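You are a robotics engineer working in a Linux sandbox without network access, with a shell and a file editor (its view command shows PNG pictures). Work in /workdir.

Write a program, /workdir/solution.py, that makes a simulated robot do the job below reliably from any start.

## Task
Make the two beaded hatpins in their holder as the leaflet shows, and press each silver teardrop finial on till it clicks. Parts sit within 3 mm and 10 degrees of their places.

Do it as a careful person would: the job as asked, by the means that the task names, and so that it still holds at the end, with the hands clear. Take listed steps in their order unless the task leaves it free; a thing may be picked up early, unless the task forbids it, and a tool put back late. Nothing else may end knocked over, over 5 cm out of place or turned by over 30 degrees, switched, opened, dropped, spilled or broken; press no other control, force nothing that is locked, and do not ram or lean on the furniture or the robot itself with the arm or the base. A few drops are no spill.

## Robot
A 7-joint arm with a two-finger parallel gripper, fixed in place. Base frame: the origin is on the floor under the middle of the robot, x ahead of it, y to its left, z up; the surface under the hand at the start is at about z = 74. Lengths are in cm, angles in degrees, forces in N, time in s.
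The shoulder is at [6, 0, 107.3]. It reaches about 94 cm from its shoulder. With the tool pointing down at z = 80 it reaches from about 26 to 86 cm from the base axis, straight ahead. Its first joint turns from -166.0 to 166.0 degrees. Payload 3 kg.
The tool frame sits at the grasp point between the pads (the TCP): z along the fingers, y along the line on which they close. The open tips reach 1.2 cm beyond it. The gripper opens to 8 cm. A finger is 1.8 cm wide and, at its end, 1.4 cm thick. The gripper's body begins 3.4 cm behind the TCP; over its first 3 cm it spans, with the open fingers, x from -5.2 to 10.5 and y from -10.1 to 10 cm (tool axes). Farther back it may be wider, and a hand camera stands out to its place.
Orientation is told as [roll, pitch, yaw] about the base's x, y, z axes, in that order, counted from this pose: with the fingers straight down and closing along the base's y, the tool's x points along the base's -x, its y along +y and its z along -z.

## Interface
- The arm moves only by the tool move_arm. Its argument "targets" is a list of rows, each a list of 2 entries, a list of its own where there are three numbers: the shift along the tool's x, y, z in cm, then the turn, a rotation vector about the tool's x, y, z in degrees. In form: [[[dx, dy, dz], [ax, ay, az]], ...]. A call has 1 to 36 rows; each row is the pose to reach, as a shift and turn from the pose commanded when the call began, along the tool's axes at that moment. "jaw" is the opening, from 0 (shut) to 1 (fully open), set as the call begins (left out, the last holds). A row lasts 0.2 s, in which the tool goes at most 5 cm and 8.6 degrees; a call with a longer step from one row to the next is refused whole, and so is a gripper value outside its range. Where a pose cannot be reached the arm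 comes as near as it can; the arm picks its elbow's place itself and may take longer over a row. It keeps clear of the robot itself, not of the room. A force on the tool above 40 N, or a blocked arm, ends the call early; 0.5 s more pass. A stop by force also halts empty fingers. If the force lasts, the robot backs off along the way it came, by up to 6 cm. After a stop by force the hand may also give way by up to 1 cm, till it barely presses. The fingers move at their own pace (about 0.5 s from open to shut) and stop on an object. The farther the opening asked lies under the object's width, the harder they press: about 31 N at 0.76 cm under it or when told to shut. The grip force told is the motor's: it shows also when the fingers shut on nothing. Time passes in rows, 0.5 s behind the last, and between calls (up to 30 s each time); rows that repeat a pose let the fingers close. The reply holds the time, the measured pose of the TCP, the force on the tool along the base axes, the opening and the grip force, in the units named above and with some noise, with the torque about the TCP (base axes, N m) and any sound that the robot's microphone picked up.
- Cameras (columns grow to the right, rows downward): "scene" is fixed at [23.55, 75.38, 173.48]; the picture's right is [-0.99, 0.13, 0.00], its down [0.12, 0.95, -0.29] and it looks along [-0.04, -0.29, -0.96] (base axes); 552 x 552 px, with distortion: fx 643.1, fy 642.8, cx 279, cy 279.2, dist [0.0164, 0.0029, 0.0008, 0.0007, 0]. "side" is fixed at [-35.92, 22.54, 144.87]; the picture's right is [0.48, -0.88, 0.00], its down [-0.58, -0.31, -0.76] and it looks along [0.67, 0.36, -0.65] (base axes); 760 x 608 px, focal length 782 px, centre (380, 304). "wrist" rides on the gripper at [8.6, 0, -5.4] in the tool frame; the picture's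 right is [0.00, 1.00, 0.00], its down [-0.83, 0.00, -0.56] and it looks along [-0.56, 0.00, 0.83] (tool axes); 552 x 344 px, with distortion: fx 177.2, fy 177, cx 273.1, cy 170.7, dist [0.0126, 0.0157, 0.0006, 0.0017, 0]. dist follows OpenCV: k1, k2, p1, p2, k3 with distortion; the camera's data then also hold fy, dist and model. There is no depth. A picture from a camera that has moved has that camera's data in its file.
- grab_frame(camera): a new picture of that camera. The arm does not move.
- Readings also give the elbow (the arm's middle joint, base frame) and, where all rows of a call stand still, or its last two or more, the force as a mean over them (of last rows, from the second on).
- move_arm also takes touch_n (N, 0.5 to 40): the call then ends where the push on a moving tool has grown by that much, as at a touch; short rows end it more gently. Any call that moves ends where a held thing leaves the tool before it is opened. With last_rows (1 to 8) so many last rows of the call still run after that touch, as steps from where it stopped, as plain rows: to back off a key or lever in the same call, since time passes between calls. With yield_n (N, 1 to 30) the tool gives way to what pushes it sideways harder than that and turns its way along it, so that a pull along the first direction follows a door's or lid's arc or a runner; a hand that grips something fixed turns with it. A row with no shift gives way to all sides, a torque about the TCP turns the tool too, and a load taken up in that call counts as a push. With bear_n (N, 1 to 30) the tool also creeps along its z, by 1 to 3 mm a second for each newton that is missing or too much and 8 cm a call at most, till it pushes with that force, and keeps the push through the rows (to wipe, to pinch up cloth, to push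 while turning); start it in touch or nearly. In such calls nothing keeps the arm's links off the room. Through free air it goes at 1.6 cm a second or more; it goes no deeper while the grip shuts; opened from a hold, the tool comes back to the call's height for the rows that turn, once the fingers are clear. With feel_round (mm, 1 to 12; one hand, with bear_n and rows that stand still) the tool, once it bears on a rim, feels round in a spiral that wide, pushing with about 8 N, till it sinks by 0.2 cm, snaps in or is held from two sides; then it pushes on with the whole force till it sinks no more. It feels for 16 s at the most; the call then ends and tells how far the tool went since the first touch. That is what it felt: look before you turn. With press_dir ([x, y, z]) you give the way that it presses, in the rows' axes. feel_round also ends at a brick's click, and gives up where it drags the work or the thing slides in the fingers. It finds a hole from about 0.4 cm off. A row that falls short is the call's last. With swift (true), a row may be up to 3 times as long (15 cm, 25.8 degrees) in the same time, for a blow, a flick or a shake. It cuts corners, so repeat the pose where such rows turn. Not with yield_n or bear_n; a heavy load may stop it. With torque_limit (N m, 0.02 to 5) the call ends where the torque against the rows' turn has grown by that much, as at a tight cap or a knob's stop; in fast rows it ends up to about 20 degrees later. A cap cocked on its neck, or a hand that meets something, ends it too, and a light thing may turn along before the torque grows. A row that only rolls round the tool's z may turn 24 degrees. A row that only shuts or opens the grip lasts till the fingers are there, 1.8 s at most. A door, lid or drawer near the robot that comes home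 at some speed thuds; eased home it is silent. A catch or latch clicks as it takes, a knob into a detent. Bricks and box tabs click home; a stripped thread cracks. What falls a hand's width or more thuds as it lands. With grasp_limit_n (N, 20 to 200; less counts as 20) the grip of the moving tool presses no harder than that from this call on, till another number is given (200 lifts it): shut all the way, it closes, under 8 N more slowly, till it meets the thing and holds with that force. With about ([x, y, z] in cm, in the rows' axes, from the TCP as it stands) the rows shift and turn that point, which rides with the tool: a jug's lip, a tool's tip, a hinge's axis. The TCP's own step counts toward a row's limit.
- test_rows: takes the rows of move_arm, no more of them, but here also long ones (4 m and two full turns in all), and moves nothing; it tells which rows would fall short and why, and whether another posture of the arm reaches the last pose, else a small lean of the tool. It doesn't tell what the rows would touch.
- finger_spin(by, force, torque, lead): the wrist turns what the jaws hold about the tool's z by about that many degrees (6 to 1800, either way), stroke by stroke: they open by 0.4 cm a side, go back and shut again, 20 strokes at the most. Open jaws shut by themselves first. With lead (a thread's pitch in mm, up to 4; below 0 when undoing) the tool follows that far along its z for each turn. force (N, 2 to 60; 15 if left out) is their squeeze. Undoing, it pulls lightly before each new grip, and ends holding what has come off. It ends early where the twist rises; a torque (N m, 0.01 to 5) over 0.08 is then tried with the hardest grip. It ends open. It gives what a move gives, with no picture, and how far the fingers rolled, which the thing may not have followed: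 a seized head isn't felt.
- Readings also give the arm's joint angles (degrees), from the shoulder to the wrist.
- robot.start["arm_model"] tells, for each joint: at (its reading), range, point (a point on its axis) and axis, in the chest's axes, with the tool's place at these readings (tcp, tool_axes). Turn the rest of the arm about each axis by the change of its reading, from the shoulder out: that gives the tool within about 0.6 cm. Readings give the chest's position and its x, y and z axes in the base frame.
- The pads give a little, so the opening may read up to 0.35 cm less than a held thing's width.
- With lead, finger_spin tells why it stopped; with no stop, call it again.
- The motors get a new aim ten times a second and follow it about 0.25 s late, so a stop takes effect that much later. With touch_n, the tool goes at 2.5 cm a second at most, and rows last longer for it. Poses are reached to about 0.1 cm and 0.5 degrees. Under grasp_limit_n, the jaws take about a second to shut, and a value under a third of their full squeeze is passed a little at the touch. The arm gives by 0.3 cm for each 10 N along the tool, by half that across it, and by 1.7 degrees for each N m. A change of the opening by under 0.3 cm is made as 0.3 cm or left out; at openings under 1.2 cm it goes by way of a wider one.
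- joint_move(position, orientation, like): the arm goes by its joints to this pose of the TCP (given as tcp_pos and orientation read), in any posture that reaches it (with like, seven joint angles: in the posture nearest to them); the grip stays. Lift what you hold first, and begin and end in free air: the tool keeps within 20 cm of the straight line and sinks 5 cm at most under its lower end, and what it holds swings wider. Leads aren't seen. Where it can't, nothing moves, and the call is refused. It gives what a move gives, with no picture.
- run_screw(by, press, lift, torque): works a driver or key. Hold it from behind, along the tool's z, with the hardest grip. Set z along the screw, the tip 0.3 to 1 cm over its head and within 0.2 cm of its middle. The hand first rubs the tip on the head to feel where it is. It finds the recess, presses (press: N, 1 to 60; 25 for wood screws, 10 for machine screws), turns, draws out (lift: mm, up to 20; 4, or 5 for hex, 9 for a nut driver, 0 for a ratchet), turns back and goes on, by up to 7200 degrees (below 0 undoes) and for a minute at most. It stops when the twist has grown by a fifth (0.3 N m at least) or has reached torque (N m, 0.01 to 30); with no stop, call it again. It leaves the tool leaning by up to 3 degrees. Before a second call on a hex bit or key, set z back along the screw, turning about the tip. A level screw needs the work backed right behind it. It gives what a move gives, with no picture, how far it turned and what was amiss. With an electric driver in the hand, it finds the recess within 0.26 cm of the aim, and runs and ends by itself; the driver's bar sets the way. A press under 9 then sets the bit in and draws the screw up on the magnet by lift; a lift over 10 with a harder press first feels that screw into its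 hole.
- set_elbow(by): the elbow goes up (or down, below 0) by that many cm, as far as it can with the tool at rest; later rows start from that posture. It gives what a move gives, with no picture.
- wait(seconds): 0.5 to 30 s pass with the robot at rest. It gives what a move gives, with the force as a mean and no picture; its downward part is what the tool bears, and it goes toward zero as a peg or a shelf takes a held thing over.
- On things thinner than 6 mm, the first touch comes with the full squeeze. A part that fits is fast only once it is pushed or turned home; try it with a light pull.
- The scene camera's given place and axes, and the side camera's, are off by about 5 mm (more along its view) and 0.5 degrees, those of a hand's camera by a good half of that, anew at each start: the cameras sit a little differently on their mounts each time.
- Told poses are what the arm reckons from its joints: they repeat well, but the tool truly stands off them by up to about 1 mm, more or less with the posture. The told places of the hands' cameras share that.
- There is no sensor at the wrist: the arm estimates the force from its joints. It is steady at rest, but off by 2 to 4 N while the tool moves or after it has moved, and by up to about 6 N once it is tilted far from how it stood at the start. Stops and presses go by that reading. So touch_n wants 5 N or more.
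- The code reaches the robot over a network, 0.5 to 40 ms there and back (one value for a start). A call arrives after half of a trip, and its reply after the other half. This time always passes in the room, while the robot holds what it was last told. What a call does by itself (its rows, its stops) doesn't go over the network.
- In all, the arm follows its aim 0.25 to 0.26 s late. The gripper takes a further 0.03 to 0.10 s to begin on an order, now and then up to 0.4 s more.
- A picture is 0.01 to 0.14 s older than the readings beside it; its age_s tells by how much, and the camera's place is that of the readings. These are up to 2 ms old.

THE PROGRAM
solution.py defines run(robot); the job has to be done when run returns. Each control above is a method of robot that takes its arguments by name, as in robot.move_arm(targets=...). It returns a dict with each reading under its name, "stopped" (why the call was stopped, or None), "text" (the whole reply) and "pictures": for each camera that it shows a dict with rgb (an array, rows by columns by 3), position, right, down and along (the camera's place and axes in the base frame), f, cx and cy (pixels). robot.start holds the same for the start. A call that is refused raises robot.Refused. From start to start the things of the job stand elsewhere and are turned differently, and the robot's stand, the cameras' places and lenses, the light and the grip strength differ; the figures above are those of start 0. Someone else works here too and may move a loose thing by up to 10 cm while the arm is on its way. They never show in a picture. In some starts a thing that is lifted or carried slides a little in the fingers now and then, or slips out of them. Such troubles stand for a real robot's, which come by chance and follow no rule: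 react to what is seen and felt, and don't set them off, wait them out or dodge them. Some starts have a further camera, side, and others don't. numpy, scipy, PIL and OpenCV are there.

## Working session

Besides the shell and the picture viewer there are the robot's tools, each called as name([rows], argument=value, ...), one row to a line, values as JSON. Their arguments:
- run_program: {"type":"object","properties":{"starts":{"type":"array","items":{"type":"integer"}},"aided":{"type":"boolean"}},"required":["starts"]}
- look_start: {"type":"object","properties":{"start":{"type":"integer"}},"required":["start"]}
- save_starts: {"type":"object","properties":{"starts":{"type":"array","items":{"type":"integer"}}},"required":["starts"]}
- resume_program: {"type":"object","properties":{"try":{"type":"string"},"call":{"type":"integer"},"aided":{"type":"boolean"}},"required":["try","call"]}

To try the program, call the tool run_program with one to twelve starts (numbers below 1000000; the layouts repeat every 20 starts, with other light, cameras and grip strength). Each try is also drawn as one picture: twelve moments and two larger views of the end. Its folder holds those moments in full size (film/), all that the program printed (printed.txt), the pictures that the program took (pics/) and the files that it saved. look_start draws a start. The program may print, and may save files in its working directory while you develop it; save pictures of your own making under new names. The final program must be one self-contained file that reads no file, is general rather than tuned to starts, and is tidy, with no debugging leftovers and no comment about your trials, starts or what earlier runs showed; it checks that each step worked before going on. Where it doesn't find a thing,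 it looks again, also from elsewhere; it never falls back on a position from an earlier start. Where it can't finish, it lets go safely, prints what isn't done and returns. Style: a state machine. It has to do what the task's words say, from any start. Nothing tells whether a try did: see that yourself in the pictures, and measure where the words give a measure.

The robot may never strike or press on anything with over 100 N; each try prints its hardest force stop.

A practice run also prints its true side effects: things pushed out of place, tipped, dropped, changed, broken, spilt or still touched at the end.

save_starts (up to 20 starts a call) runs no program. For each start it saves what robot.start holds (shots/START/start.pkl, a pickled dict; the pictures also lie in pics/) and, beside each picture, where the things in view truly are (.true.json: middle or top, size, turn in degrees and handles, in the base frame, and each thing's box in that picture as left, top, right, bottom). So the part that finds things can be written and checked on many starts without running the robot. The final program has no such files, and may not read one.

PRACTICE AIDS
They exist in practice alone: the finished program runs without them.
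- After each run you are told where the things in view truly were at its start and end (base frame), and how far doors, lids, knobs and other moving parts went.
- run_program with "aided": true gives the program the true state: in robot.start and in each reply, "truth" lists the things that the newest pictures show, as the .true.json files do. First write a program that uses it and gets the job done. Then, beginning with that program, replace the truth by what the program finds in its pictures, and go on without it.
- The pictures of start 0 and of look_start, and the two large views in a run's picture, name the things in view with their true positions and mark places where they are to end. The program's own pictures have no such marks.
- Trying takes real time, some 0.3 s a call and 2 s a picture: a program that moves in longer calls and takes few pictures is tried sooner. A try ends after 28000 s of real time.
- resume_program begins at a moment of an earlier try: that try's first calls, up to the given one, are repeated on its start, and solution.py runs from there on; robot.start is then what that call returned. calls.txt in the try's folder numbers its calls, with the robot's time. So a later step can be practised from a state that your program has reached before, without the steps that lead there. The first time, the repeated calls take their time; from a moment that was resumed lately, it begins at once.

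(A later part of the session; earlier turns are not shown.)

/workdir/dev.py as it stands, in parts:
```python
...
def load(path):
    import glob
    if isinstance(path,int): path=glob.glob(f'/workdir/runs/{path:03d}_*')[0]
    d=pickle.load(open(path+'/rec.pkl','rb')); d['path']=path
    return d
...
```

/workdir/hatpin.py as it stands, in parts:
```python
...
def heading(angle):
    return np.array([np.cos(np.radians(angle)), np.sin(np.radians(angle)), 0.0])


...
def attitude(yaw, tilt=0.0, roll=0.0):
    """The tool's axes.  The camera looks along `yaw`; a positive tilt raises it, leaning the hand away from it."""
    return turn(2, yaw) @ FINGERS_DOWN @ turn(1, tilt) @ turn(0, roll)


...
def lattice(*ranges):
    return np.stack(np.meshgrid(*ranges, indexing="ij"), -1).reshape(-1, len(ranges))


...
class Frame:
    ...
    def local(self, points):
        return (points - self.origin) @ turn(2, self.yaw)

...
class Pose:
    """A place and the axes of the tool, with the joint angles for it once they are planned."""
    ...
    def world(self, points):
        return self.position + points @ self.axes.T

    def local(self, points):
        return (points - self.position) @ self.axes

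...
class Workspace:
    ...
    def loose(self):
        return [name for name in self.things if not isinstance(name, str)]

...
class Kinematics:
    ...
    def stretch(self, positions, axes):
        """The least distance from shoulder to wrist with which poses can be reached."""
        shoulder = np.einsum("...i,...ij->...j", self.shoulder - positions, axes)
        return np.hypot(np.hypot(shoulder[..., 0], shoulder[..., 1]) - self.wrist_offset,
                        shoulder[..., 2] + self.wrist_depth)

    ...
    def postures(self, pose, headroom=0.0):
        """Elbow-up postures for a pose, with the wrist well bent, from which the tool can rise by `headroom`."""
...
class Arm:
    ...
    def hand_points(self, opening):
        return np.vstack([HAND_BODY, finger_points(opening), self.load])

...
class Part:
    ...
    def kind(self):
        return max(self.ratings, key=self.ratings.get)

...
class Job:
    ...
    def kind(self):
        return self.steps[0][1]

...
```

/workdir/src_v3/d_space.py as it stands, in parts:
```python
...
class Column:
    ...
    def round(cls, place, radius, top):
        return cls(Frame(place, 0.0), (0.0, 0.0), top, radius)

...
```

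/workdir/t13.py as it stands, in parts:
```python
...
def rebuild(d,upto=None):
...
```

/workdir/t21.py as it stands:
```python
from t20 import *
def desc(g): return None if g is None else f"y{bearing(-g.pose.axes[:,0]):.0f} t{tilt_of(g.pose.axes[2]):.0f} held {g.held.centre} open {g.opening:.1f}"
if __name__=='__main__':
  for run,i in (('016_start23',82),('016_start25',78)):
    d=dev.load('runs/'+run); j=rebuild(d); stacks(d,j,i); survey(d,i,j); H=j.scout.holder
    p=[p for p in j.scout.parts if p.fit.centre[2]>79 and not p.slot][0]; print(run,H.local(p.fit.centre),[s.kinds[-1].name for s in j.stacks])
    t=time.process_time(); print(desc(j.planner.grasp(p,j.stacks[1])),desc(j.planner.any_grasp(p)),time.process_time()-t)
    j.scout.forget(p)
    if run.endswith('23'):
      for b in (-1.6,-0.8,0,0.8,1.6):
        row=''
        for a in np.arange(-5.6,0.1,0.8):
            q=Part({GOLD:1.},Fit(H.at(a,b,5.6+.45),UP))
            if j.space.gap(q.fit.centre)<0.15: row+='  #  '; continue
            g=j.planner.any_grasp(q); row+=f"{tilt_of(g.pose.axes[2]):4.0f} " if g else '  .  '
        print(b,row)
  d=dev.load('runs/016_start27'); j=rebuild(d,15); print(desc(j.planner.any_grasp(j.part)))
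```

```bash
cd /workdir; cat t26.py; cat t20.py; cat t13.py; cat an.py; cat solution_dev.py
```

```text
from t21 import *
for run in ('020_start27','017_start47'):
    d=dev.load('runs/'+run); E=d['extra']['ev']; i=[i for i,e in enumerate(E) if e['state']=='make_room'][0]
    j=rebuild(d,i); H=j.scout.holder; print(run,i,H.local(j.part.fit.centre),j.part.fit.axis)
    block,board=j.space.things['pin block'],j.space.things['pin board'].frame; print(board,H.local(board.origin))
    corners = board.at(*lattice([-PIN_BOARD[0], PIN_BOARD[0]], span(PIN_BOARD[1], 0.5)).T)
    away = board.yaw - 90 * np.sign(block.frame.local(j.part.fit.centre)[1])
    for sw in (0,25,-25): print(sw,[round(j.space.things[n].gap(corners+BOARD_SLIDE*heading(away+sw)).min(),2) for n in ('holder base','leaflet')])
    r=j.planner.board_slide(j.part); print(r and r[1])
from t13 import *
import time
# parts found in the survey of an event, against the truth
def survey(d,i,j):
    V=[dev.view(d,p,space=j.space) for p in d['pics'] if p['tag']==i]; t=time.process_time()
    ch=j.scout.chart_table(V); j.scout.find_parts(ch,SMALL_KINDS); return time.process_time()-t
def stacks(d,j,upto):
    for i,e in enumerate(d['extra']['ev'][:upto]):
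        if e['state']=='verify' and 'trouble' not in e:
            s=j.stacks[e['stack'][0]=='r']; j.space.things[s.name]=s.column(KINDS[e['kind']]); s.kinds.append(KINDS[e['kind']]); s.pin=Fit(**e['pins'][e['stack'][0]=='r'])
if __name__=='__main__':
  for path in sum((sorted(glob.glob('runs/'+a)) for a in sys.argv[1:]),[]):
    d=dev.load(path); E=d['extra']['ev']; S=[i for i,e in enumerate(E) if e['state']=='survey' and 'trouble' not in e]
    for i in sorted({S[0],S[-1]}):
        j=rebuild(d); stacks(d,j,i); t=survey(d,i,j)
        T={tuple(t['centre']):t['name'] for p in d['pics'] if p['tag']==i for t in p['truth'] or [] if t['name'] in TN.values() and t['centre'][2]>77 and t['name']!='hatpin' and min(np.hypot(*(np.array(t['centre'])-s.socket)[:2]) for s in j.stacks)>.6}
        print(path,i,round(t,1),[(p.kind.name,round(float(p.rating),2),p.fit.centre) for p in j.scout.parts if p.fit.centre[2]>77 and not p.slot],T)
# evidence of the verification pictures: true part, and the next part (absent)
from an import *
def rebuild(d,upto=None):
    class R: start=d['start']; Refused=Exception
    j=Job(R); j.scout.set_holder(d['extra']['sockets']); j.arm.mount=d['extra']['mount']; E=d['extra']['ev']
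    i=[i for i,e in enumerate(E) if e['state']=='survey'][0]
    j.scout.chart_table([dev.view(d,p,space=j.space) for p in d['pics'] if p['tag']==i]); j.space.floor=j.space.table
    j.planner=Planner(j.arm,j.scout.holder); j.stacks=[Stack(s,k) for s,k in zip(('left','right'),j.scout.sockets)]
    for i,e in enumerate(E[:upto] if upto else []):
        if e['state']=='verify' and 'trouble' not in e:
            s=j.stacks[e['stack'][0]=='r']; s.kinds.append(KINDS[e['kind']]); j.space.things[s.name]=s.column(s.kinds[-1]); s.pin=Fit(**e['pins'][e['stack'][0]=='r'])
    if upto:
        for n,r,c in E[upto]['parts']:
            if np.linalg.norm(c-E[upto]['part']['fit']['centre'])>.01: j.scout.note(Part({KINDS[n]:r},Fit(c,UP)))
        j.part=Part({KINDS[E[upto]['kind']]:1.},Fit(**E[upto]['part']['fit'])); j.scout.note(j.part)
    return j
if __name__=='__main__':
  T={};N={}
  for path in sum((sorted(glob.glob('runs/'+a)) for a in sys.argv[1:]),[]):
    d=dev.load(path); j=rebuild(d)
    for i,e in enumerate(d['extra']['ev']):
        side=e['stack'] and e['stack'][0]=='r'; V=[dev.view(d,p,space=j.space) for p in d['pics'] if p['tag']==i] if e['state'] in('verify','aim') else []
        if e['state']=='aim' and e['kind']=='hatpin' and V: N.setdefault('hatpin',[]).append(0)
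        if e['state']!='verify' or 'trouble' in e: continue
        s=j.stacks[side]; k=KINDS[e['kind']]; s.pin=Fit(**e['pins'][side]); n=len(s.kinds); j.space.things[s.name]=s.column(k)
        if k is HATPIN and not side: N.setdefault('hatpin',[]).append(j.stacks[1].evidence(V,k,0,e['cloth']))
        T.setdefault((side,k.name),[]).append(s.evidence(V,k,n,e['cloth'])); s.kinds.append(k)
        if n<5: nk=LEAFLET[n+1][side]; N.setdefault((side,nk.name),[]).append(s.evidence(V,nk,n+1,e['cloth']))
  for k in T:
    n=N.get(k,N['hatpin']); print(k,len(T[k]),'true',np.percentile(T[k],[0,20,50]),'null',np.percentile(n,[50,80,100]))
"""an.py RUN [from] : one line per state"""
import sys,glob; sys.path.insert(0,'/workdir')
from hatpin import *; import dev
np.set_printoptions(precision=2,suppress=True,linewidth=220)
TN={'gold fluted bead':'fluted bead','red faceted bead':'faceted bead','purple faceted bead':'faceted bead','glass pearl':'glass pearl','teal barrel bead':'barrel bead','black barrel bead':'barrel bead','silver finial':'teardrop finial','hatpin':'hatpin'}
KINDS={k.name:k for k in SMALL_KINDS+[HATPIN]}
def tool(st): return Pose(np.array(st['tcp_pos']),Rotation.from_euler('xyz',st['orientation'],degrees=True).as_matrix()@FINGERS_DOWN)
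def offset(d):
    for p in d['pics']:
        for t in p['truth'] or []:
            if 'holder' in t['name']: return np.array(t['centre'])+[0,0,2.8]-d['extra']['sockets'].mean(0)
    return np.zeros(3)
def near(p,name,place):
    c=[t for t in p['truth'] or [] if t['name']==name]
    return min(c,key=lambda t:np.linalg.norm(np.array(t['centre'])-place)) if c else None
def lines(d,only=None):
    off=offset(d); E=d['extra']['ev']
    for i,e in enumerate(E):
        L=[l for l in d['log'] if e['n0']<l['n']<=e['n1']]; P=[p for p in d['pics'] if p['tag']==i]; s=''
        k=KINDS.get(e['kind']); mid=(k.shape.top+k.shape.bottom)/2 if k else 0
        if only and e['state'] not in only and 'trouble' not in e: continue
        if e['state']=='choose_part' and e['grasp'] and 'trouble' not in e:
            f=e['part']['fit']; t=near(P[-1],TN[e['kind']],f['centre']); g=e['grasp']; A=g['pose']['axes']
            s=f"sc {f['score']:.2f} ld {f['lead']:.2f} lean {angle_between(f['axis'],UP):.0f}"+(f"/{t['tilt']} err {f['centre']+mid*f['axis']+off-t['centre']}" if t else '')+f" y{bearing(-A[:,0]):.0f} t{tilt_of(A[2]):.0f} p{tilt_of(g['held']['axis']):.0f} g{g['held']['centre'][[0,2]]} {'' if e['direct'] else 'MOVE'}"
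        if e['state']=='pick_up' and L: s=f"open {L[-1]['r']['opening']} held {e['held'] and e['held']['centre']}"
        if e['state']=='aim' and 'trouble' not in e:
            h,m=e['held'],e['measured']; T=[]
            for p in P:
                tp=tool(p['state']); t=near(p,TN[e['kind']],tp.world(h['centre']+mid*h['axis']))
                if t: T.append(tp.local(np.array(t['centre'])-off)-h['centre']-mid*h['axis'])
            s=f"meas {m['centre']-h['centre']} a{tilt_of(m['axis'])-tilt_of(h['axis']):.1f},{np.degrees(m['axis'][1]):.1f} sc {m['score']:.2f} true {np.mean(T,0) if T else ''} tl {t and t['tilt']}"
            pin=e['pins'][e['stack'][0]=='r']; s+=f" pin {pin['score']:.2f} {pin['axis'][:2]*7}"
        if e['state'] in('put_in','press','put_down'):
            s=' '.join(f"{l['r']['tcp_pos'][2]}:{l['r']['ft_force'][2]:.0f}{'!' if l['r']['stopped'] else ''}{l['r'].get('heard','')}" for l in L if 'touch_n' in l['kw'] or 'jaw' in l['kw'] or abs(l['r']['ft_force'][2])>5)
        print(i,e['state'],(e['kind'] or '')[:6],f"n{e['n0']} p{len(P)}",s,e.get('trouble',''))
if __name__=='__main__':
    d=dev.load(glob.glob('runs/'+sys.argv[1])[0]); lines(d,sys.argv[2].split(',') if len(sys.argv)>2 else None)
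import sys
sys.path.insert(0,'/workdir')
import devrun
def run(robot): devrun.run(robot)
```

```bash
cd /workdir; cat > t27.py <<'E'
from t21 import *
d=dev.load('runs/020_start27'); E=d['extra']['ev']
print([(i,e['state'],e['kind'],e.get('trouble')) for i,e in enumerate(E) if i>len(E)-45])
i=[i for i,e in enumerate(E) if e['state']=='make_room'][0]
j=rebuild(d,i); H=j.scout.holder; S=j.space
block,board=S.things['pin block'],S.things['pin board'].frame
print('part in block frame',block.frame.local(j.part.fit.centre), 'block',block.frame, block.top)
for n in S.loose(): print(n.kind.name,block.frame.local(n.fit.centre),S.things[n])
away = board.yaw - 90 * np.sign(block.frame.local(j.part.fit.centre)[1]); shift=3.5*heading(away)
opening=2*PIN_BLOCK[1]+1.6
for yaw,tilt,along in lattice([0, 180], [0, -15, 15], [0, -2.5, 2.5]):
    pose=Pose(block.frame.at(along, 0, PIN_BLOCK[2] - 0.3), attitude(board.yaw + yaw, tilt))
    pts=pose.world(j.arm.hand_points(opening)); pts=np.vstack([pts,pts+shift])
    g={ (n if isinstance(n,str) else n.kind.name):round(float(t.gap(pts).min()),2) for n,t in S.things.items() if t.gap(pts).min()<1 and n!='pin block'}
    print(yaw,tilt,along,round(float(j.arm.kinematics.stretch(pose.position,pose.axes)),1),g,len(list(j.arm.kinematics.postures(pose,10))))
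E
python3 t27.py; cat src/x_scout.py
```

```text
[(98, 'clear', 'silver finial', None), (99, 'choose_part', 'silver finial', None), (100, 'make_room', 'silver finial', 'the fingers cannot get at the silver finial'), (101, 'recover', 'silver finial', None), (102, 'survey', 'silver finial', None), (103, 'clear', 'silver finial', None), (104, 'choose_part', 'silver finial', None), (105, 'make_room', 'silver finial', 'the fingers cannot get at the silver finial'), (106, 'recover', 'silver finial', None), (107, 'survey', 'silver finial', None), (108, 'clear', 'silver finial', None), (109, 'choose_part', 'silver finial', None), (110, 'make_room', 'silver finial', 'the fingers cannot get at the silver finial'), (111, 'recover', 'silver finial', None), (112, 'survey', 'silver finial', None), (113, 'clear', 'silver finial', None), (114, 'choose_part', 'silver finial', None), (115, 'make_room', 'silver finial', 'the fingers cannot get at the silver finial'), (116, 'recover', 'silver finial', None), (117, 'survey', 'silver finial', None), (118, 'clear', 'silver finial', None), (119, 'choose_part', 'silver finial', None), (120, 'make_room', 'silver finial', 'the fingers cannot get at the silver finial'), (121, 'recover', 'silver finial', None), (122, 'survey', 'silver finial', None), (123, 'clear', 'silver finial', None), (124, 'choose_part', 'silver finial', None), (125, 'make_room', 'silver finial', 'the fingers cannot get at the silver finial'), (126, 'recover', 'silver finial', None), (127, 'survey', 'silver finial', None), (128, 'clear', 'silver finial', None), (129, 'choose_part', 'silver finial', None), (130, 'make_room', 'silver finial', 'the fingers cannot get at the silver finial'), (131, 'recover', 'silver finial', None), (132, 'survey', 'silver finial', None), (133, 'clear',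 'silver finial', None), (134, 'choose_part', 'silver finial', None), (135, 'make_room', 'silver finial', 'the fingers cannot get at the silver finial'), (136, 'recover', 'silver finial', None), (137, 'survey', 'silver finial', None), (138, 'clear', 'silver finial', None), (139, 'choose_part', 'silver finial', None), (140, 'make_room', 'silver finial', 'the fingers cannot get at the silver finial'), (141, 'give_up', 'silver finial', None)]
part in block frame [-0.46  5.2   0.58] block Frame(origin=array([47.51, 67.97, 73.96]), yaw=np.float64(-8.222934697389379)) 77.56194733648512
spare green bead [-42.39  -7.61   1.8 ] Column(frame=Frame(origin=array([ 4.46, 66.5 , 75.76]), yaw=0.0), half=(0, 0), top=np.float64(76.76194733648512), radius=np.float64(1.07))
silver finial [0.28 9.21 0.58] Column(frame=Frame(origin=array([49.1 , 77.05, 74.9 ]), yaw=0.0), half=(0, 0), top=np.float64(75.84194733648512), radius=np.float64(0.58))
hatpin [-2.86  0.15  5.48] Column(frame=Frame(origin=array([44.69, 68.52, 80.81]), yaw=0.0), half=(0, 0), top=np.float64(86.46194733648512), radius=np.float64(0.5))
silver finial [-0.46  5.2   0.58] Column(frame=Frame(origin=array([48.13, 73.28, 74.54]), yaw=14.999999999999998), half=(np.float64(0.655), 0), top=np.float64(75.12194733648512), radius=np.float64(0.58))
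0.0 0.0 0.0 71.4 {'hatpin': -0.3} 2
0.0 0.0 -2.5 70.5 {'right hatpin': 0.03, 'hatpin': -0.44} 2
0.0 0.0 2.5 72.5 {'hatpin': -0.35} 0
0.0 -15.0 0.0 69.7 {'holder': 0.2, 'right hatpin': 0.77, 'hatpin': -0.3} 2
0.0 -15.0 -2.5 68.9 {'holder': -0.7, 'right hatpin': -1.04, 'hatpin': -0.44} 2
0.0 -15.0 2.5 70.6 {'hatpin': -0.3} 2
0.0 15.0 0.0 73.7 {'hatpin': 0.04} 0
0.0 15.0 -2.5 72.6 {'hatpin': -0.44} 0
0.0 15.0 2.5 74.9 {'hatpin': -0.16} 0
180.0 0.0 0.0 71.4 {'hatpin': -0.2} 3
180.0 0.0 -2.5 70.5 {'hatpin': -0.44} 3
180.0 0.0 2.5 72.5 {'hatpin': -0.28} 0
180.0 -15.0 0.0 73.7 {'hatpin': -0.32} 0
180.0 -15.0 -2.5 72.6 {'hatpin': -0.44} 0
180.0 -15.0 2.5 74.9 {} 0
180.0 15.0 0.0 69.7 {'hatpin': -0.3} 3
180.0 15.0 -2.5 68.9 {'hatpin': -0.44} 3
180.0 15.0 2.5 70.6 {'hatpin': -0.35} 3


# ---------------------------------------------------------------------------------------------- looking round

# Looks at the sockets: (shift along the holder, yaw from straight on, slant from straight down, tilt of the tool).
CALIBRATION_LOOKS = [(0, 0, 20, 0), (3, 0, 35, -5), (-3, 0, 0, 30), (0, 60, 5, 25), (0, 80, 30, 0),
                     (0, 0, 35, 15), (0, -60, 5, 25), (0, -80, 30, 0)]
# Where the camera stands for the survey, along the holder and toward the leaflet, and how that varies when repeated.
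SURVEY_PLACES = np.array([(0, -13), (-22, -13), (-22, 3), (0, 3), (22, 3), (22, -13)])
SURVEY_SHIFTS = np.array([(0, 0), (8, 4), (-8, 5), (11, -3), (-11, -3)])
SURVEY_HEIGHT = 25.0
# Looks at a part: (yaw from straight on, slant).  The later ones are for parts that remain in doubt.
CLOSE_LOOKS = [(0, 15), (-60, 35), (60, 35), (115, 30), (-105, 25), (180, 15), (25, 45), (-25, 0)]
# Looks at a hatpin: yaw from straight on.
SIDE_LOOKS = (-25, 25, 0, 50, -50)
LEAST_CANDIDATE, LEAST_OBSTACLE, LEAST_PART, LEAST_EVIDENCE = 0.06, 0.15, 0.14, 0.11


class Scout:
    """Finds the holder, the fixtures and the loose parts, and keeps the workspace up to date."""

    def __init__(self, arm):
        self.arm, self.space = arm, arm.space
        self.holder = self.sockets = self.pin_board = self.cloth = None
        self.parts = []
        self.slots = [-1, 1]                # of the pin board that may hold a pin
        self.verdicts = []                  # (kind, place, credit): what close looks for such a part have shown

    def set_holder(self, sockets):
        """Take the holder's frame from its sockets: along it to the right, across it away from the robot."""
        middle = sockets.mean(0)
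        if np.cross(sockets[1] - sockets[0], middle)[2] < 0:
            sockets = sockets[::-1]
        table = self.space.table = middle[2] - HOLDER_BLOCK[2]
        self.sockets = sockets
        self.holder = Frame(np.append(middle[:2], table), bearing(sockets[1] - sockets[0]))
        self.space.things["holder"] = Column(self.holder, HOLDER_BLOCK, table + HOLDER_BLOCK[2])
        self.space.things["holder base"] = Column(self.holder, HOLDER_BASE, table + HOLDER_BASE[2])
        self.space.things["leaflet"] = Leaflet(Frame(self.holder.at(0, 10), self.holder.yaw), np.inf)

    def find_holder(self, pictures):
        """Look from high over what the fixed cameras hint at, then all round, until two pictures agree."""
        arm = self.arm
        sightings = [find_sockets(View(picture))[:3] for name, picture in pictures.items() if name != "wrist"]
        hints = [places.mean(0) for _, places in sorted(sum(sightings, []), key=lambda pair: -pair[0])[:2]]
        looks = [(bearing(hint) + swing, np.clip(np.hypot(*hint[:2]) - 4, 45, 66))
                 for hint in hints for swing in (0, -8, 8)]
        looks += [(bearing(arm.pose.position) + side * swing, radius)
                  for swing in range(6, 120, 12) for side in (-1, 1) for radius in (52, 64)]
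        for yaw, radius in looks:
            pose = Pose(radius * heading(yaw) + (NOMINAL_TABLE + 29) * UP, attitude(yaw, 15))
            pose.joints = next(arm.kinematics.postures(pose), None)
            view = arm.look_from(pose) if pose.joints is not None else None
            pairs = find_sockets(view)[:3] if view else []
            for _, places in pairs:
                if any(min(np.abs(other - places).max(), np.abs(other[::-1] - places).max()) < 2.0
                       for earlier in sightings for _, other in earlier):
                    self.set_holder(places)
                    return
            sightings.append(pairs)
        raise Trouble("the holder was not found")

    def touch_holder(self):
        """Feel the height of the holder's top, between the sockets, with the shut fingertips."""
        arm, tilts = self.arm, np.array([10, 0, -10])
        near = [Pose(self.holder.at(0, 0, HOLDER_BLOCK[2] + finger_drop(np.zeros(3), tilt) + 2),
                     attitude(self.holder.yaw + 90, tilt)) for tilt in tilts]
        chosen = arm.choose(*stacked(near), -0.2 * tilts, lambda i, pose: 0.0)
        if chosen is None:
            raise Trouble("the holder is out of reach")
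        arm.travel(chosen[1], 0.0)
        touched = not arm.feel(chosen[1].raised(-4), slack=0.2)
        top = arm.pose.position[2] - finger_drop(np.zeros(3), tilts[chosen[0]])
        arm.withdraw()
        if not touched:
            raise Trouble("the holder's top is not where it seemed to be")
        self.set_holder(np.column_stack([self.sockets[:, :2], [top, top]]))

    def calibrate(self):
        """Find the wrist camera's mount and the exact places of the sockets."""
        views = [self.arm.look_at(self.holder.at(along, 0, HOLDER_BLOCK[2]), self.holder.yaw + 90 + yaw, slant, 16, tilt)
                 for along, yaw, slant, tilt in CALIBRATION_LOOKS]
        views = [view for view in views if view]
        if len(views) < 4:
            raise Trouble("the holder cannot be looked at")
        pairs = find_sockets(views[0], self.space.table)
        if pairs and np.linalg.norm(pairs[0][1].mean(0) - self.sockets.mean(0)) < 3:
            self.set_holder(pairs[0][1])
        mount, sockets, misfit = calibrate(views, self.sockets)
        if misfit > 0.1 or abs(np.linalg.norm(sockets[1] - sockets[0]) - 2 * SOCKET_OFFSET) > 0.2:
            raise Trouble("the pictures of the sockets do not agree")
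        self.arm.mount = mount
        self.set_holder(sockets)

    def survey(self, repeat, pins_missing):
        """Chart the table anew.  When it is repeated, a pin that is still missing may lie anywhere."""
        self.space.floor = self.space.table + TALLEST_PART
        chart = self.chart_table(self.survey_views(repeat))
        self.find_parts(chart, SMALL_KINDS + [HATPIN] * (pins_missing and repeat > 0))

    def survey_views(self, repeat):
        views = []
        for along, across in SURVEY_PLACES + SURVEY_SHIFTS[repeat % len(SURVEY_SHIFTS)]:
            for share in (1.0, 0.8, 0.6):
                place = self.holder.at(along * share, across - 15 * (1 - share), 6)
                view = self.arm.look_at(place, self.holder.yaw + 90, 0, SURVEY_HEIGHT - 6, 20)
                if view:
                    views.append(view)
                    break
        if len(views) < 3:
            raise Trouble("the table cannot be looked at")
        return views

    def chart_table(self, views):
        """Enter the leaflet, the boards and the clutter in the workspace."""
        space, table = self.space, self.space.table
        chart = Chart(self.holder, views, space)
        leaflet, bead_board = chart.find_leaflet(), chart.find_board(BEAD_BOARD)
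        pin_board = chart.find_pin_board(bead_board)
        if pin_board is None:
            raise Trouble("the pin board was not found")
        if leaflet:
            space.things["leaflet"] = Leaflet(leaflet, LEAFLET_HALF_WIDTH + 1)
        if bead_board:
            space.things["bead board"] = Column(bead_board, BEAD_BOARD, table + BOARD_HEIGHT)
            space.things["pegs"] = Pegs(bead_board, table + PEG_HEIGHT)
        block = Frame(pin_board.at(0, PIN_BLOCK_OFFSET), pin_board.yaw)
        space.things["pin board"] = Column(pin_board, PIN_BOARD, table + BOARD_HEIGHT)
        space.things["pin block"] = Column(block, PIN_BLOCK, table + PIN_BLOCK[2])
        space.things["clutter"] = Clutter(chart, chart.find_clutter(), table + CLUTTER_HEIGHT)
        self.pin_board, self.cloth = pin_board, chart.cloth
        return chart

    def find_parts(self, chart, kinds):
        for part in list(self.parts):
            self.forget(part)
        self.space.floor = self.space.table
        slots = {slot: self.pin_board.at(slot * PIN_SPACING / 2, PIN_BLOCK_OFFSET, COLLAR_STORED) for slot in (-1, 1)}
        parts = []
        for place in chart.find_places(np.vstack([self.sockets, *slots.values()])):
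            views = [view for view, usable in zip(chart.views, chart.usable(place[None])) if usable[0]]
            parts += [Part.identify(views, place, kinds, self.space, self.cloth)] if views else []
        for part in sorted(parts, key=lambda part: -part.rating):
            if min(self.space.things[name].aside(part.fit.centre) for name in ("holder base", "pin block")) < 0.3:
                part.ratings = {kind: rating - 0.1 for kind, rating in part.ratings.items()}
            if part.rating > LEAST_CANDIDATE and self.space.gap(part.fit.centre, ["pegs"]) > 0.15:
                self.note(part)
        for slot in self.slots:
            self.note(Part({HATPIN: 0.4}, Fit(slots[slot], UP), slot))

    def note(self, part):
        """Enter a part, in the stead of any poorer sighting in the same place."""
        column = part.column()
        for other in list(self.parts):
            if other.rating < part.rating and not other.slot and column.gap(other.fit.centre) < 0.3:
                self.forget(other)
        self.parts.append(part)
        if part.rating > LEAST_OBSTACLE:
            self.space.things[part] = column

    def forget(self, part):
        self.parts.remove(part)
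        self.space.things.pop(part, None)

    def promise(self, part, kind):
        """How likely a sighting is a part of this kind."""
        rating = part.ratings.get(kind, -1.0)
        if rating < max(LEAST_CANDIDATE, part.rating - 0.2):
            return -np.inf
        return rating + sum(credit for other, place, credit in self.verdicts
                            if other is kind and np.linalg.norm(place - part.fit.centre) < 1.0)

    def find(self, kind):
        """A part of this kind, well measured."""
        for guess in sorted(self.parts, key=lambda part: -self.promise(part, kind))[:3]:
            promise = self.promise(guess, kind)
            if promise == -np.inf or guess not in self.parts:
                continue
            part = self.inspect(guess, kind)
            if part and part.kind is kind:
                return part
            if promise > 2 * LEAST_PART and part is None:
                raise Trouble(f"the {kind.name} has gone from its place")
        raise Trouble(f"no {kind.name} is to be seen")

    def close_views(self, place, looks, distance=14):
        azimuth = bearing(place - self.arm.kinematics.shoulder)
        return (view for view in (self.arm.look_at(place, azimuth + yaw, slant, distance) for yaw, slant in looks) if view)

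    def sees_on(self, stack, kind):
        """Whether a part of this kind is uppermost on a hatpin; it is looked at from more sides while in doubt."""
        target, views, evidence = stack.at(stack.seat(kind) + 0.5), [], None
        for view in filter(None, (self.arm.look_at(target, self.holder.yaw + 90 + yaw, 55, 13, -10) for yaw in SIDE_LOOKS)):
            views.append(view)
            evidence = stack.evidence(views, kind, self.cloth)
            if len(views) > 1 and abs(evidence - LEAST_EVIDENCE) > 0.06:
                break
        if evidence is None:
            raise Trouble(f"the {stack.name} cannot be looked at")
        return evidence > LEAST_EVIDENCE

    def inspect(self, guess, kind):
        """Look closely at what may be a part of this kind; returns what it is, well measured, or None."""
        part = self.inspect_stored_pin(guess) if guess.slot else self.inspect_resting(guess, kind)
        self.verdicts.append((kind, guess.fit.centre, 0.1 if part and part.kind is kind else -0.2))
        self.forget(guess)
        if part:
            self.note(part)
        return part

    def inspect_stored_pin(self, guess):
        place = guess.fit.centre
        views = list(islice(self.close_views(place + 3 * UP, [(0, 40), (-55, 40), (55, 40), (110, 35), (-100, 35)], 12), 3))
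        fit = fit_standing_pin(PIN, views, place, 0.35) if len(views) > 1 else None
        return replace(guess, fit=fit) if fit and fit.score > 0.0 else None

    def inspect_resting(self, guess, kind):
        place, views, part = guess.fit.centre, [], None
        source = self.close_views(place, CLOSE_LOOKS, 18 if kind is HATPIN else 14)
        for count in (3, 2):
            views += islice(source, count)
            if len(views) < 2:
                return None
            part = Part.identify(views, place, set(SMALL_KINDS + [kind]), self.space, self.cloth)
            if part.rating < LEAST_CANDIDATE:
                return None
            part.fit = fit_resting(part.kind.shape, views, part.fit.centre, self.space, 0.5)
            if part.fit.score > 2 * LEAST_PART and part.fit.lead > 0.04:
                break
        return part if part.fit.score > LEAST_PART else None
```

```bash
cd /workdir; rm -rf src_v5; cp -r src src_v5; cat src/h_kit.py; cat devrun.py
```

```text
# ---------------------------------------------------------------------------------------------- the parts

@dataclass(frozen=True, eq=False)
class Kind:
    """A kind of part.

    `hue` is its red and its blue over its green, as logarithms and counted from the table's colour; `shade` is the
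    range of its brightness over its surroundings; `width` is the opening at which the fingers hold it.
    """
    name: str
    shape: Turned
    width: float
    hue: tuple
    shade: tuple = (-np.inf, np.inf)

    def hue_error(self, colour):
        return max(np.linalg.norm(colour[[0, 2]] - colour[1] - self.hue) - 0.15, 0.0)

    def rating(self, fit, colour, rise):
        return fit.score - 0.6 * self.hue_error(colour) - 0.4 * abs(np.clip(rise, *self.shade) - rise)


HATPIN = Kind("hatpin", PIN, 0.23, (0.28, -0.55))
GOLD = Kind("gold fluted bead", FLUTED, 1.36, (0.3, -0.66))
RED = Kind("red faceted bead", FACETED, 2.07, (0.9, 0.04))
PURPLE = Kind("purple faceted bead", FACETED, 2.07, (0.45, 0.58))
SPARE = Kind("spare green bead", FACETED, 2.07, (-0.38, -0.4))
WHITE = Kind("glass pearl", PEARL, 1.48, (0.13, -0.14), (0.0, np.inf))
TEAL = Kind("teal barrel bead", BARREL, 1.25, (-0.55, -0.06))
BLACK = Kind("black barrel bead", BARREL, 1.25, (0.03, -0.02), (-np.inf, -0.3))
FINIAL = Kind("silver finial", TEARDROP, 1.09, (0.09, -0.08), (-0.2, np.inf))
SMALL_KINDS = [GOLD, RED, PURPLE, SPARE, WHITE, TEAL, BLACK, FINIAL]

# The leaflet's steps: the parts for the left and the right socket, as seen from the robot.
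LEAFLET = [(HATPIN, HATPIN), (GOLD, TEAL), (RED, GOLD), (WHITE, PURPLE), (BLACK, WHITE), (FINIAL, FINIAL)]


@dataclass(eq=False)
class Part:
    """Something seen on the table: how well it agrees with each kind, and its pose as the likeliest one."""
    ratings: dict
    fit: Fit
    slot: int = None                    # of the pin board, for a pin that stands there

    @classmethod
    def identify(cls, views, place, kinds, space, cloth):
        fits = {shape: fit_resting(shape, views, place, space, 0.6, False) for shape in {kind.shape for kind in kinds}}
        tints = {shape: tint(shape, views, fit, cloth) for shape, fit in fits.items()}
        ratings = {kind: kind.rating(fits[kind.shape], *tints[kind.shape]) for kind in kinds}
        return cls(ratings, fits[max(ratings, key=ratings.get).shape])

    @property
    def kind(self):
        return max(self.ratings, key=self.ratings.get)

    @property
    def rating(self):
        return self.ratings[self.kind]

    def shift_in(self, view):
        """How far a new picture moves the part from its known place.  Raises if the part has gone."""
        shape, fit = self.kind.shape, self.fit
        outline = fit.centre + shape.silhouette(fit.axis[None], fit.centre - view.eye)[0][0]
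        if view.sees(outline).mean() < 0.8:
            return np.zeros(3)
        seen = matches(shape, [view], fit.centre, fit.axis[None], level_shifts(0.24, 0.04), FINE)[0]
        if seen.score < 0.05:
            raise Trouble(f"the {self.kind.name} has gone from its place")
        return (seen.centre - fit.centre) / 2 * (seen.score > fit.score / 2)

    def column(self):
        shape, centre, axis = self.kind.shape, self.fit.centre, self.fit.axis
        middle = Frame(centre + axis * (shape.top + shape.bottom) / 2, bearing(axis))
        reach = np.hypot(*axis[:2]) * (shape.top - shape.bottom) / 2
        return Column(middle, (max(reach - shape.radius / 2, 0), 0), centre[2] + shape.lift(-axis), shape.radius)


class Stack:
    """A socket of the holder and what has been put there.  Heights are counted from the middle of the collar."""

    def __init__(self, side, socket):
        self.name, self.socket = f"{side} hatpin", socket
        self.kinds = []
        self.pin = Fit(socket + COLLAR_SEATED * UP, UP)

    def filled(self, count=None):
        """The top of the first so many parts, the finial aside."""
        return COLLAR_TOP + sum(2 * kind.shape.top for kind in self.kinds[:count] if kind.shape.two_sided)

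    def seat(self, kind, count=None):
        """Where the middle of a part belongs that follows the first so many."""
        if kind is HATPIN:
            return 0.0
        return (PIN_TIP - FINIAL_LOOSE if kind is FINIAL else self.filled(count)) - kind.shape.bottom

    def at(self, height):
        return self.pin.centre + height * self.pin.axis

    def measure(self, views):
        """Find how the pin leans, by its bare end and its uppermost part."""
        last = self.kinds[-1]
        shape = Pin(COLLAR if last is HATPIN else last.shape, self.seat(last, -1), self.filled())
        self.pin = fit_standing_pin(shape, views, self.socket + COLLAR_SEATED * UP, 0.14)

    def locate(self, views):
        """Correct the place of the empty socket, if the views show it clearly."""
        fit = fit_socket(views, self.socket, 0.16)
        if fit.score > 0.25:
            self.socket = fit.centre

    def evidence(self, views, kind, cloth):
        """How well the views agree with a part of this kind on top of the others."""
        if kind is HATPIN:
            self.pin = fit_standing_pin(Pin(COLLAR, bare=COLLAR_TOP), views, self.socket + COLLAR_SEATED * UP, 0.14)
            return self.pin.score
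        shifts = lattice(span(0.24, 0.08), span(0.24, 0.08), span(0.16, 0.08))
        fit = matches(kind.shape, views, self.at(self.seat(kind)), self.pin.axis[None], shifts, FINE)[0]
        return fit.score - 0.6 * kind.hue_error(tint(kind.shape, views, fit, cloth)[0])

    def column(self, kind):
        """The room that it takes once a part of this kind is on it."""
        top, tip_radius = (self.seat(FINIAL) + TEARDROP.top + 0.2, 0.9) if kind is FINIAL else (PIN_TIP, 0.45)
        shoulder = self.filled() + kind.shape.two_sided * 2 * kind.shape.top
        return Spire(Frame(self.socket, 0.0), (0.0, 0.0), self.at(top)[2], 0.7 if kind is HATPIN else 1.2,
                     self.at(shoulder)[2], tip_radius)
"""Runs hatpin.Job with a recorder and notes what each state knew."""
import sys,traceback,time,copy,importlib.util,os,shutil
import numpy as np, dev
import hatpin as H
STATES='find_holder calibrate survey clear choose_part pick_up aim put_in verify press straighten put_down make_room recover final_check finish give_up'.split()
def run(robot,prepare=None):
    r=dev.Rec(robot); j=H.Job(r); ev=[]; t0=time.process_time(); shutil.copy('/workdir/hatpin.py','hatpin_used.py')
    def wrap(name):
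        f=getattr(j,name)
        def g():
            e=dict(state=name,n0=r.n,kind=j.kind.name if j.steps else None,stack=j.stack.name if j.steps else None,t=time.process_time()-t0); ev.append(e); r.tag=len(ev)-1
            try: return f()
            except H.Trouble as x: e['trouble']=str(x); raise
            finally:
                d=lambda o:None if o is None else {k:(d(v) if hasattr(v,'__dataclass_fields__') else copy.copy(v)) for k,v in vars(o).items() if k!='ratings'}
                e.update(n1=r.n,part=d(j.part),grasp=d(j.grasp),held=d(j.held),entry=d(j.entry),direct=j.direct,measured=d(getattr(j,'measured',None)),pins=[d(s.pin) for s in j.stacks],socks=[s.socket.copy() for s in j.stacks],
                    parts=[(p.kind.name,round(p.rating,2),p.fit.centre.copy()) for p in j.scout.parts],cloth=j.scout.cloth)
        setattr(j,name,g)
    for n in STATES:
        if hasattr(j,n): wrap(n)
    if prepare: prepare(j,r)
    try: j.run()
    except Exception: traceback.print_exc(file=sys.stdout)
    r.extra=dict(mount=j.arm.mount,sockets=j.scout.sockets,ev=ev); r.save()
    print('cpu',round(time.process_time()-t0),'pics',len(r.pics))
def dropper(j,r):
    """Practice only: lets the held part fall now and then, to exercise the recovery."""
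    rng=np.random.default_rng(int(abs(np.sum(r.start['tcp_pos'])*1000+r.start['pictures']['wrist']['f']*1e4)))
    left={'pin':1,'other':3}; call=j.arm.call; S=[[[0,0,0],[0,0,0]]]
    def faulty(control,**kw):
        out=call(control,**kw)
        if j.arm.holding and j.arm.pose.position[2]>78 and 'touch_n' not in kw:
            k='pin' if j.part.kind is H.HATPIN else 'other'
            if left[k] and rng.random()<(0.3 if k=='pin' else 0.05):
                left[k]-=1; print('(dropped',j.part.kind.name,'at',j.scout.holder.local(j.arm.pose.position).round(),')')
                r.move_arm(targets=S*3,jaw=(j.arm.opening+.8)/8); return call(r.move_arm,targets=S*3,jaw=0.)
        return out
    j.arm.call=faulty
```

```bash
cd /workdir; cat src/b_view.py src/c_holder.py src/g_chart.py
```

```text
# ---------------------------------------------------------------------------------------------- pictures

EDGE_CONTRAST = 0.1


class View:
    """One picture with its camera.  `mount` corrects the told place (3 values) and axes (a rotation vector)."""

    def __init__(self, picture, mount=np.zeros(6)):
        self.picture = picture
        told = np.array([picture["right"], picture["down"], picture["along"]], float).T
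        self.told_axes = Rotation.from_matrix(told).as_matrix()
        self.eye, self.axes = None, None
        self.correct(mount)
        self.focal = np.array([picture["f"], picture.get("fy", picture["f"])])
        self.middle = np.array([picture["cx"], picture["cy"]])
        self.dist = np.asarray(picture.get("dist", np.zeros(5)), float)
        self.hidden = np.zeros(picture["rgb"].shape[:2], np.float32)
        self.tool = self.space = None
        self.tensors = {}

    def correct(self, mount):
        self.eye = np.asarray(self.picture["position"], float) + self.told_axes @ mount[:3]
        self.axes = self.told_axes @ Rotation.from_rotvec(mount[3:]).as_matrix()

    def from_tool(self):
        """The same picture, placed in the tool's axes."""
        view = copy.copy(self)
        view.eye, view.axes, view.space = self.tool.local(self.eye), self.tool.axes.T @ self.axes, None
        return view

    def project(self, points):
        """Pixels of points; those behind the camera or far off its axis land outside the picture."""
        local = (points - self.eye) @ self.axes
        depth = np.maximum(local[..., 2], 1e-3)
        x, y = np.clip(local[..., 0] / depth, -3, 3), np.clip(local[..., 1] / depth, -3, 3)
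        k1, k2, p1, p2, k3 = self.dist
        r2 = x * x + y * y
        gain = 1 + r2 * (k1 + r2 * (k2 + r2 * k3))
        bent = np.stack([x * gain + 2 * p1 * x * y + p2 * (r2 + 2 * x * x),
                         y * gain + 2 * p2 * x * y + p1 * (r2 + 2 * y * y)], -1)
        return bent * self.focal + self.middle

    @staticmethod
    def read(image, pixels, outside=0.0):
        """Interpolated values of an image at an array of pixels."""
        flat = pixels.reshape(-1, 2).astype(np.float32)
        count = len(flat)
        rows = np.resize(flat, (count // 1024 + 1, 1024, 2))
        values = cv2.remap(image, rows, None, cv2.INTER_LINEAR, borderValue=(outside,) * 4)
        return values.reshape((-1,) + image.shape[2:])[:count].reshape(pixels.shape[:-1] + image.shape[2:])

    @cached_property
    def log(self):
        return np.log(self.picture["rgb"].astype(np.float32) + 12)

    def colour(self, points):
        return self.read(self.log, self.project(points))

    def sees(self, points):
        """Which points are in the picture and hidden neither by the hand nor by a fixture."""
        seen = self.read(self.hidden, self.project(points), outside=1.0) < 0.01
        return seen & ~self.space.blocks(self.eye, points) if self.space else seen

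    def edges(self, pixels, courses, blur):
        """How clear an edge runs through each pixel on the given course, from 0 to 1."""
        if blur not in self.tensors:
            tone = np.log(self.picture["rgb"].astype(np.float32) + 25)
            fine = cv2.GaussianBlur(cv2.resize(tone, None, fx=2, fy=2, interpolation=cv2.INTER_CUBIC), (0, 0), 2 * blur)
            gx, gy = (cv2.Scharr(fine, -1, *order, scale=(0.5 + blur) / 16) for order in ((1, 0), (0, 1)))
            self.tensors[blur] = np.stack([(gx * gx).mean(-1), (gx * gy).mean(-1), (gy * gy).mean(-1)], -1)
        xx, xy, yy = np.moveaxis(self.read(self.tensors[blur], 2 * pixels + 0.5), -1, 0)
        dx, dy = np.moveaxis(courses.astype(np.float32), -1, 0)
        along = np.maximum(xx * dx * dx + 2 * xy * dx * dy + yy * dy * dy, 0)
        across = np.maximum(np.sqrt(np.maximum(xx + yy - along, 0)) - np.sqrt(along), 0)
        return across / (across + EDGE_CONTRAST)

def disc_kernel(inner, outer, cell):
    offsets = span(outer + cell, cell)
    radius = np.hypot(*np.meshgrid(offsets, offsets))
    kernel = np.clip((outer - radius) / cell + 0.5, 0, 1) - (np.clip((inner - radius) / cell + 0.5, 0, 1) if inner else 0)
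    return (kernel / kernel.sum()).astype(np.float32)


def local_peaks(score, size, least, most):
    """Rows and columns of the highest local maxima."""
    peaks = np.argwhere((score == ndimage.maximum_filter(score, size)) & (score > least))
    return peaks[np.argsort(-score[tuple(peaks.T)])][:most]


def find_sockets(view, table=NOMINAL_TABLE):
    """Pairs of brass rings on dark wood, best first: (score, the two places)."""
    cell, height = 0.2, table + HOLDER_BLOCK[2]
    xs, ys = np.arange(-40, 95, cell), np.arange(-95, 95, cell)
    points = np.stack(np.broadcast_arrays(xs[None, :], ys[:, None], height), -1)
    colour = view.colour(points)
    seen = cv2.erode(view.sees(points).astype(np.uint8), np.ones((17, 17), np.uint8))
    ring, around = (cv2.filter2D(colour, -1, disc_kernel(*radii, cell)) for radii in ((0.3, 0.7), (1.0, 1.6)))
    rise = ring - around
    wooden = around[..., 0] - around[..., 2]
    score = np.minimum(rise[..., 1], 2 * (rise[..., 1] - rise[..., 2])) * seen * (wooden > 0.03)
    peaks = local_peaks(score, 9, 0.08, 40)
    pairs = []
    for i, first in enumerate(peaks):
        for second in peaks[:i]:
            places = points[tuple(first)], points[tuple(second)]
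            if abs(np.linalg.norm(places[0] - places[1]) - 2 * SOCKET_OFFSET) > 0.55:
                continue
            top = Frame(np.mean(places, 0), bearing(places[0] - places[1]))
            wood = view.colour(top.at(*lattice([-5.2, -2, -1, 0, 1, 2, 5.2], [-1.4, 0, 1.4]).T))
            odd = np.abs(wood - np.median(wood, 0)).mean()
            if np.median(wood[:, 0] - wood[:, 1]) > 0.05:
                pairs.append((min(score[tuple(first)], score[tuple(second)]) - odd, np.array(places)))
    return sorted((pair for pair in pairs if pair[0] > 0.03), key=lambda pair: -pair[0])



# ---------------------------------------------------------------------------------------------- the table

def rim(half, sides=((0, 1), (0, -1), (1, 1), (1, -1))):
    """Points just inside and just outside the chosen sides of a rectangle."""
    inside, outside = [], []
    for k, sign in sides:
        for offset in (0.1, 0.3, 0.5):
            points = np.zeros((len(span(half[1 - k] - 0.5, 0.4)), 2))
            points[:, 1 - k] = span(half[1 - k] - 0.5, 0.4)
            inside.append(points + sign * (half[k] - offset) * np.eye(2)[k])
            outside.append(points + sign * (half[k] + offset) * np.eye(2)[k])
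    return np.vstack(inside), np.vstack(outside)


class Chart:
    """The table round the holder as seen from above, drawn from several pictures."""
    cell = 0.2
    corner = np.array([-48.0, -27.0])

    def __init__(self, frame, views, space):
        self.frame, self.views, self.space = frame, views, space
        self.along, self.across = np.meshgrid(*(np.arange(low, -low, self.cell) for low in self.corner))
        self.points = frame.at(self.along, self.across, BOARD_HEIGHT)
        colours = np.array([view.colour(self.points) for view in views])
        usable = self.usable(self.points)
        middle = usable & (np.abs(self.along) < 30) & (np.abs(self.across + 5) < 15)
        self.cloth = np.median(colours[middle], 0)
        warmth = (colours - self.cloth) @ np.float32([1, 0, -1])
        self.warm = np.clip((np.where(usable, warmth, np.inf).min(0) - 0.04) / 0.1, 0, 1).astype(np.float32)
        self.warm[~usable.any(0)] = 0.5

    def pixels(self, points):
        return (self.frame.local(points)[..., :2] - self.corner) / self.cell

    def usable(self, points):
        """For each view, the points that it shows about as steeply as the best view does."""
        aside = np.array([np.where(view.sees(points), np.linalg.norm((points - view.eye)[..., :2], axis=-1), np.inf)
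                          for view in self.views])
        return aside < np.clip(aside.min(0) + 8, 22, 40)

    def find_outline(self, inside, outside, yaws, allowed):
        """The frame in which the points `inside` are most unlike the table and those `outside` most like it."""
        points = np.vstack([inside, outside])
        weights = np.repeat([1 / len(inside), -1 / len(outside)], [len(inside), len(outside)])
        reach = int(np.linalg.norm(points, axis=1).max() / self.cell) + 2
        best = (-np.inf, None)
        for yaw in yaws:
            cells = np.round(points @ turn(2, yaw)[:2, :2].T / self.cell).astype(int) + reach
            kernel = np.zeros((2 * reach + 1,) * 2, np.float32)
            np.add.at(kernel, (cells[:, 1], cells[:, 0]), weights)
            scores = np.where(allowed, cv2.filter2D(self.warm, -1, kernel, borderType=cv2.BORDER_REPLICATE), -1)
            if scores.max() > best[0]:
                cell = np.unravel_index(scores.argmax(), scores.shape)
                best = (scores.max(), Frame(self.points[cell] - BOARD_HEIGHT * UP, self.frame.yaw + yaw))
        for step in (0.12, 0.04):
            frames = [Frame(best[1].at(a, b), best[1].yaw + c)
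                      for a, b, c in lattice(span(2 * step, step), span(2 * step, step), span(12 * step, 4 * step))]
            scores = [View.read(self.warm, self.pixels(frame.at(*points.T))) @ weights for frame in frames]
            best = (max(scores), frames[np.argmax(scores)])
        return best

    def find_leaflet(self):
        inside, outside = rim((LEAFLET_HALF_WIDTH, 0.0), [(1, -1)])
        ends = lattice([-1, 1], span(1.5, 0.1) + LEAFLET_HALF_WIDTH + 1.7)
        outside = np.vstack([outside, np.stack([ends[:, 0] * ends[:, 1], np.full(len(ends), 0.4)], -1)])
        score, frame = self.find_outline(inside, outside, span(15, 1.5), (self.across > 7) & (np.abs(self.along) < 20))
        return frame if score > 0.5 else None

    def find_board(self, half, other=None):
        allowed = ~other.covers(self.points, BEAD_BOARD, 3) if other else np.ones(self.warm.shape, bool)
        score, frame = self.find_outline(*rim(half), np.arange(-90, 90, 2.5), allowed)
        return frame if score > 0.5 else None

    def find_pin_board(self, bead_board):
        """The pin board's frame, turned so that its wooden block lies on the positive side."""
        frame = self.find_board(PIN_BOARD, bead_board)
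        if frame is None:
            return None

        def woodiness(board):
            top = board.at(*(lattice([-4, -1, 0, 1, 4], [-0.8, 0, 0.8]) + [0, PIN_BLOCK_OFFSET]).T, PIN_BLOCK[2])
            return np.mean([view.colour(point) @ [1, 0, -1] for view, usable in zip(self.views, self.usable(top))
                            for point in top[usable]] or [0])

        return max((frame, Frame(frame.origin, frame.yaw + 180)), key=woodiness)

    def find_clutter(self):
        """Large patches that are neither table nor one of the fixtures known to the workspace."""
        regions, _ = ndimage.label(cv2.blur(self.warm, (3, 3)) < 0.55)
        mask = (regions == 0) | (np.bincount(regions.ravel())[regions] * self.cell ** 2 < 150)
        mask &= self.space.things["leaflet"].gap(self.points) > 1.0
        for thing in self.space.fixtures():
            mask &= thing.aside(self.points) > 1.0
        return cv2.morphologyEx(mask.astype(np.uint8), cv2.MORPH_OPEN, np.ones((15, 15), np.uint8)) > 0

    def find_places(self, holes):
        """Where parts may lie: on the table, on the boards, or on the two blocks beside their `holes`."""
        points = self.points.copy()
        points[..., 2] = self.space.support(points) + 0.7
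        places = self.find_blobs(points, self.space.gap(points, ["floor", "pegs"]) > 0.4, 24)
        for block in self.space.things["holder"], self.space.things["pin block"]:
            points = self.points + (block.top + 0.7 - self.points[0, 0, 2]) * UP
            beside = np.linalg.norm((points[..., None, :] - holes)[..., :2], axis=-1).min(-1) > 1.2
            places += self.find_blobs(points, beside & (block.aside(points) < 0), 3)
        return places

    def find_blobs(self, points, allowed, most):
        """Those of the allowed points that have edges all round them at about a bead's radius."""
        window = tuple(slice(max(cells.min() - 8, 0), cells.max() + 9) for cells in np.nonzero(allowed))
        points, allowed = points[window], allowed[window]
        angles = np.arange(0, 180, 22.5)
        usable, total = self.usable(points), np.zeros(allowed.shape)
        for view, seen in zip(self.views, usable):
            pixels = view.project(points).astype(np.float32)
            down, right = np.gradient(pixels, axis=(0, 1))
            spokes = []
            for cosine, sine, _ in map(heading, angles):
                edges = view.edges(pixels, unit(cosine * down - sine * right), FINE).astype(np.float32)
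                spoke = np.zeros((13, 13), np.uint8)
                cv2.line(spoke, *(np.round(6 + r * np.array([cosine, sine])).astype(int).tolist() for r in (2.6, 6)), 1)
                spokes += [cv2.dilate(edges, way, borderValue=0) for way in (spoke, spoke[::-1, ::-1].copy())]
            total += np.sort(spokes, 0)[:9].mean(0) * seen
        score = cv2.blur(total / (usable.sum(0) + 0.2), (3, 3)) * allowed
        return [points[tuple(peak)] for peak in local_peaks(score, 9, 0.1, most)]
```

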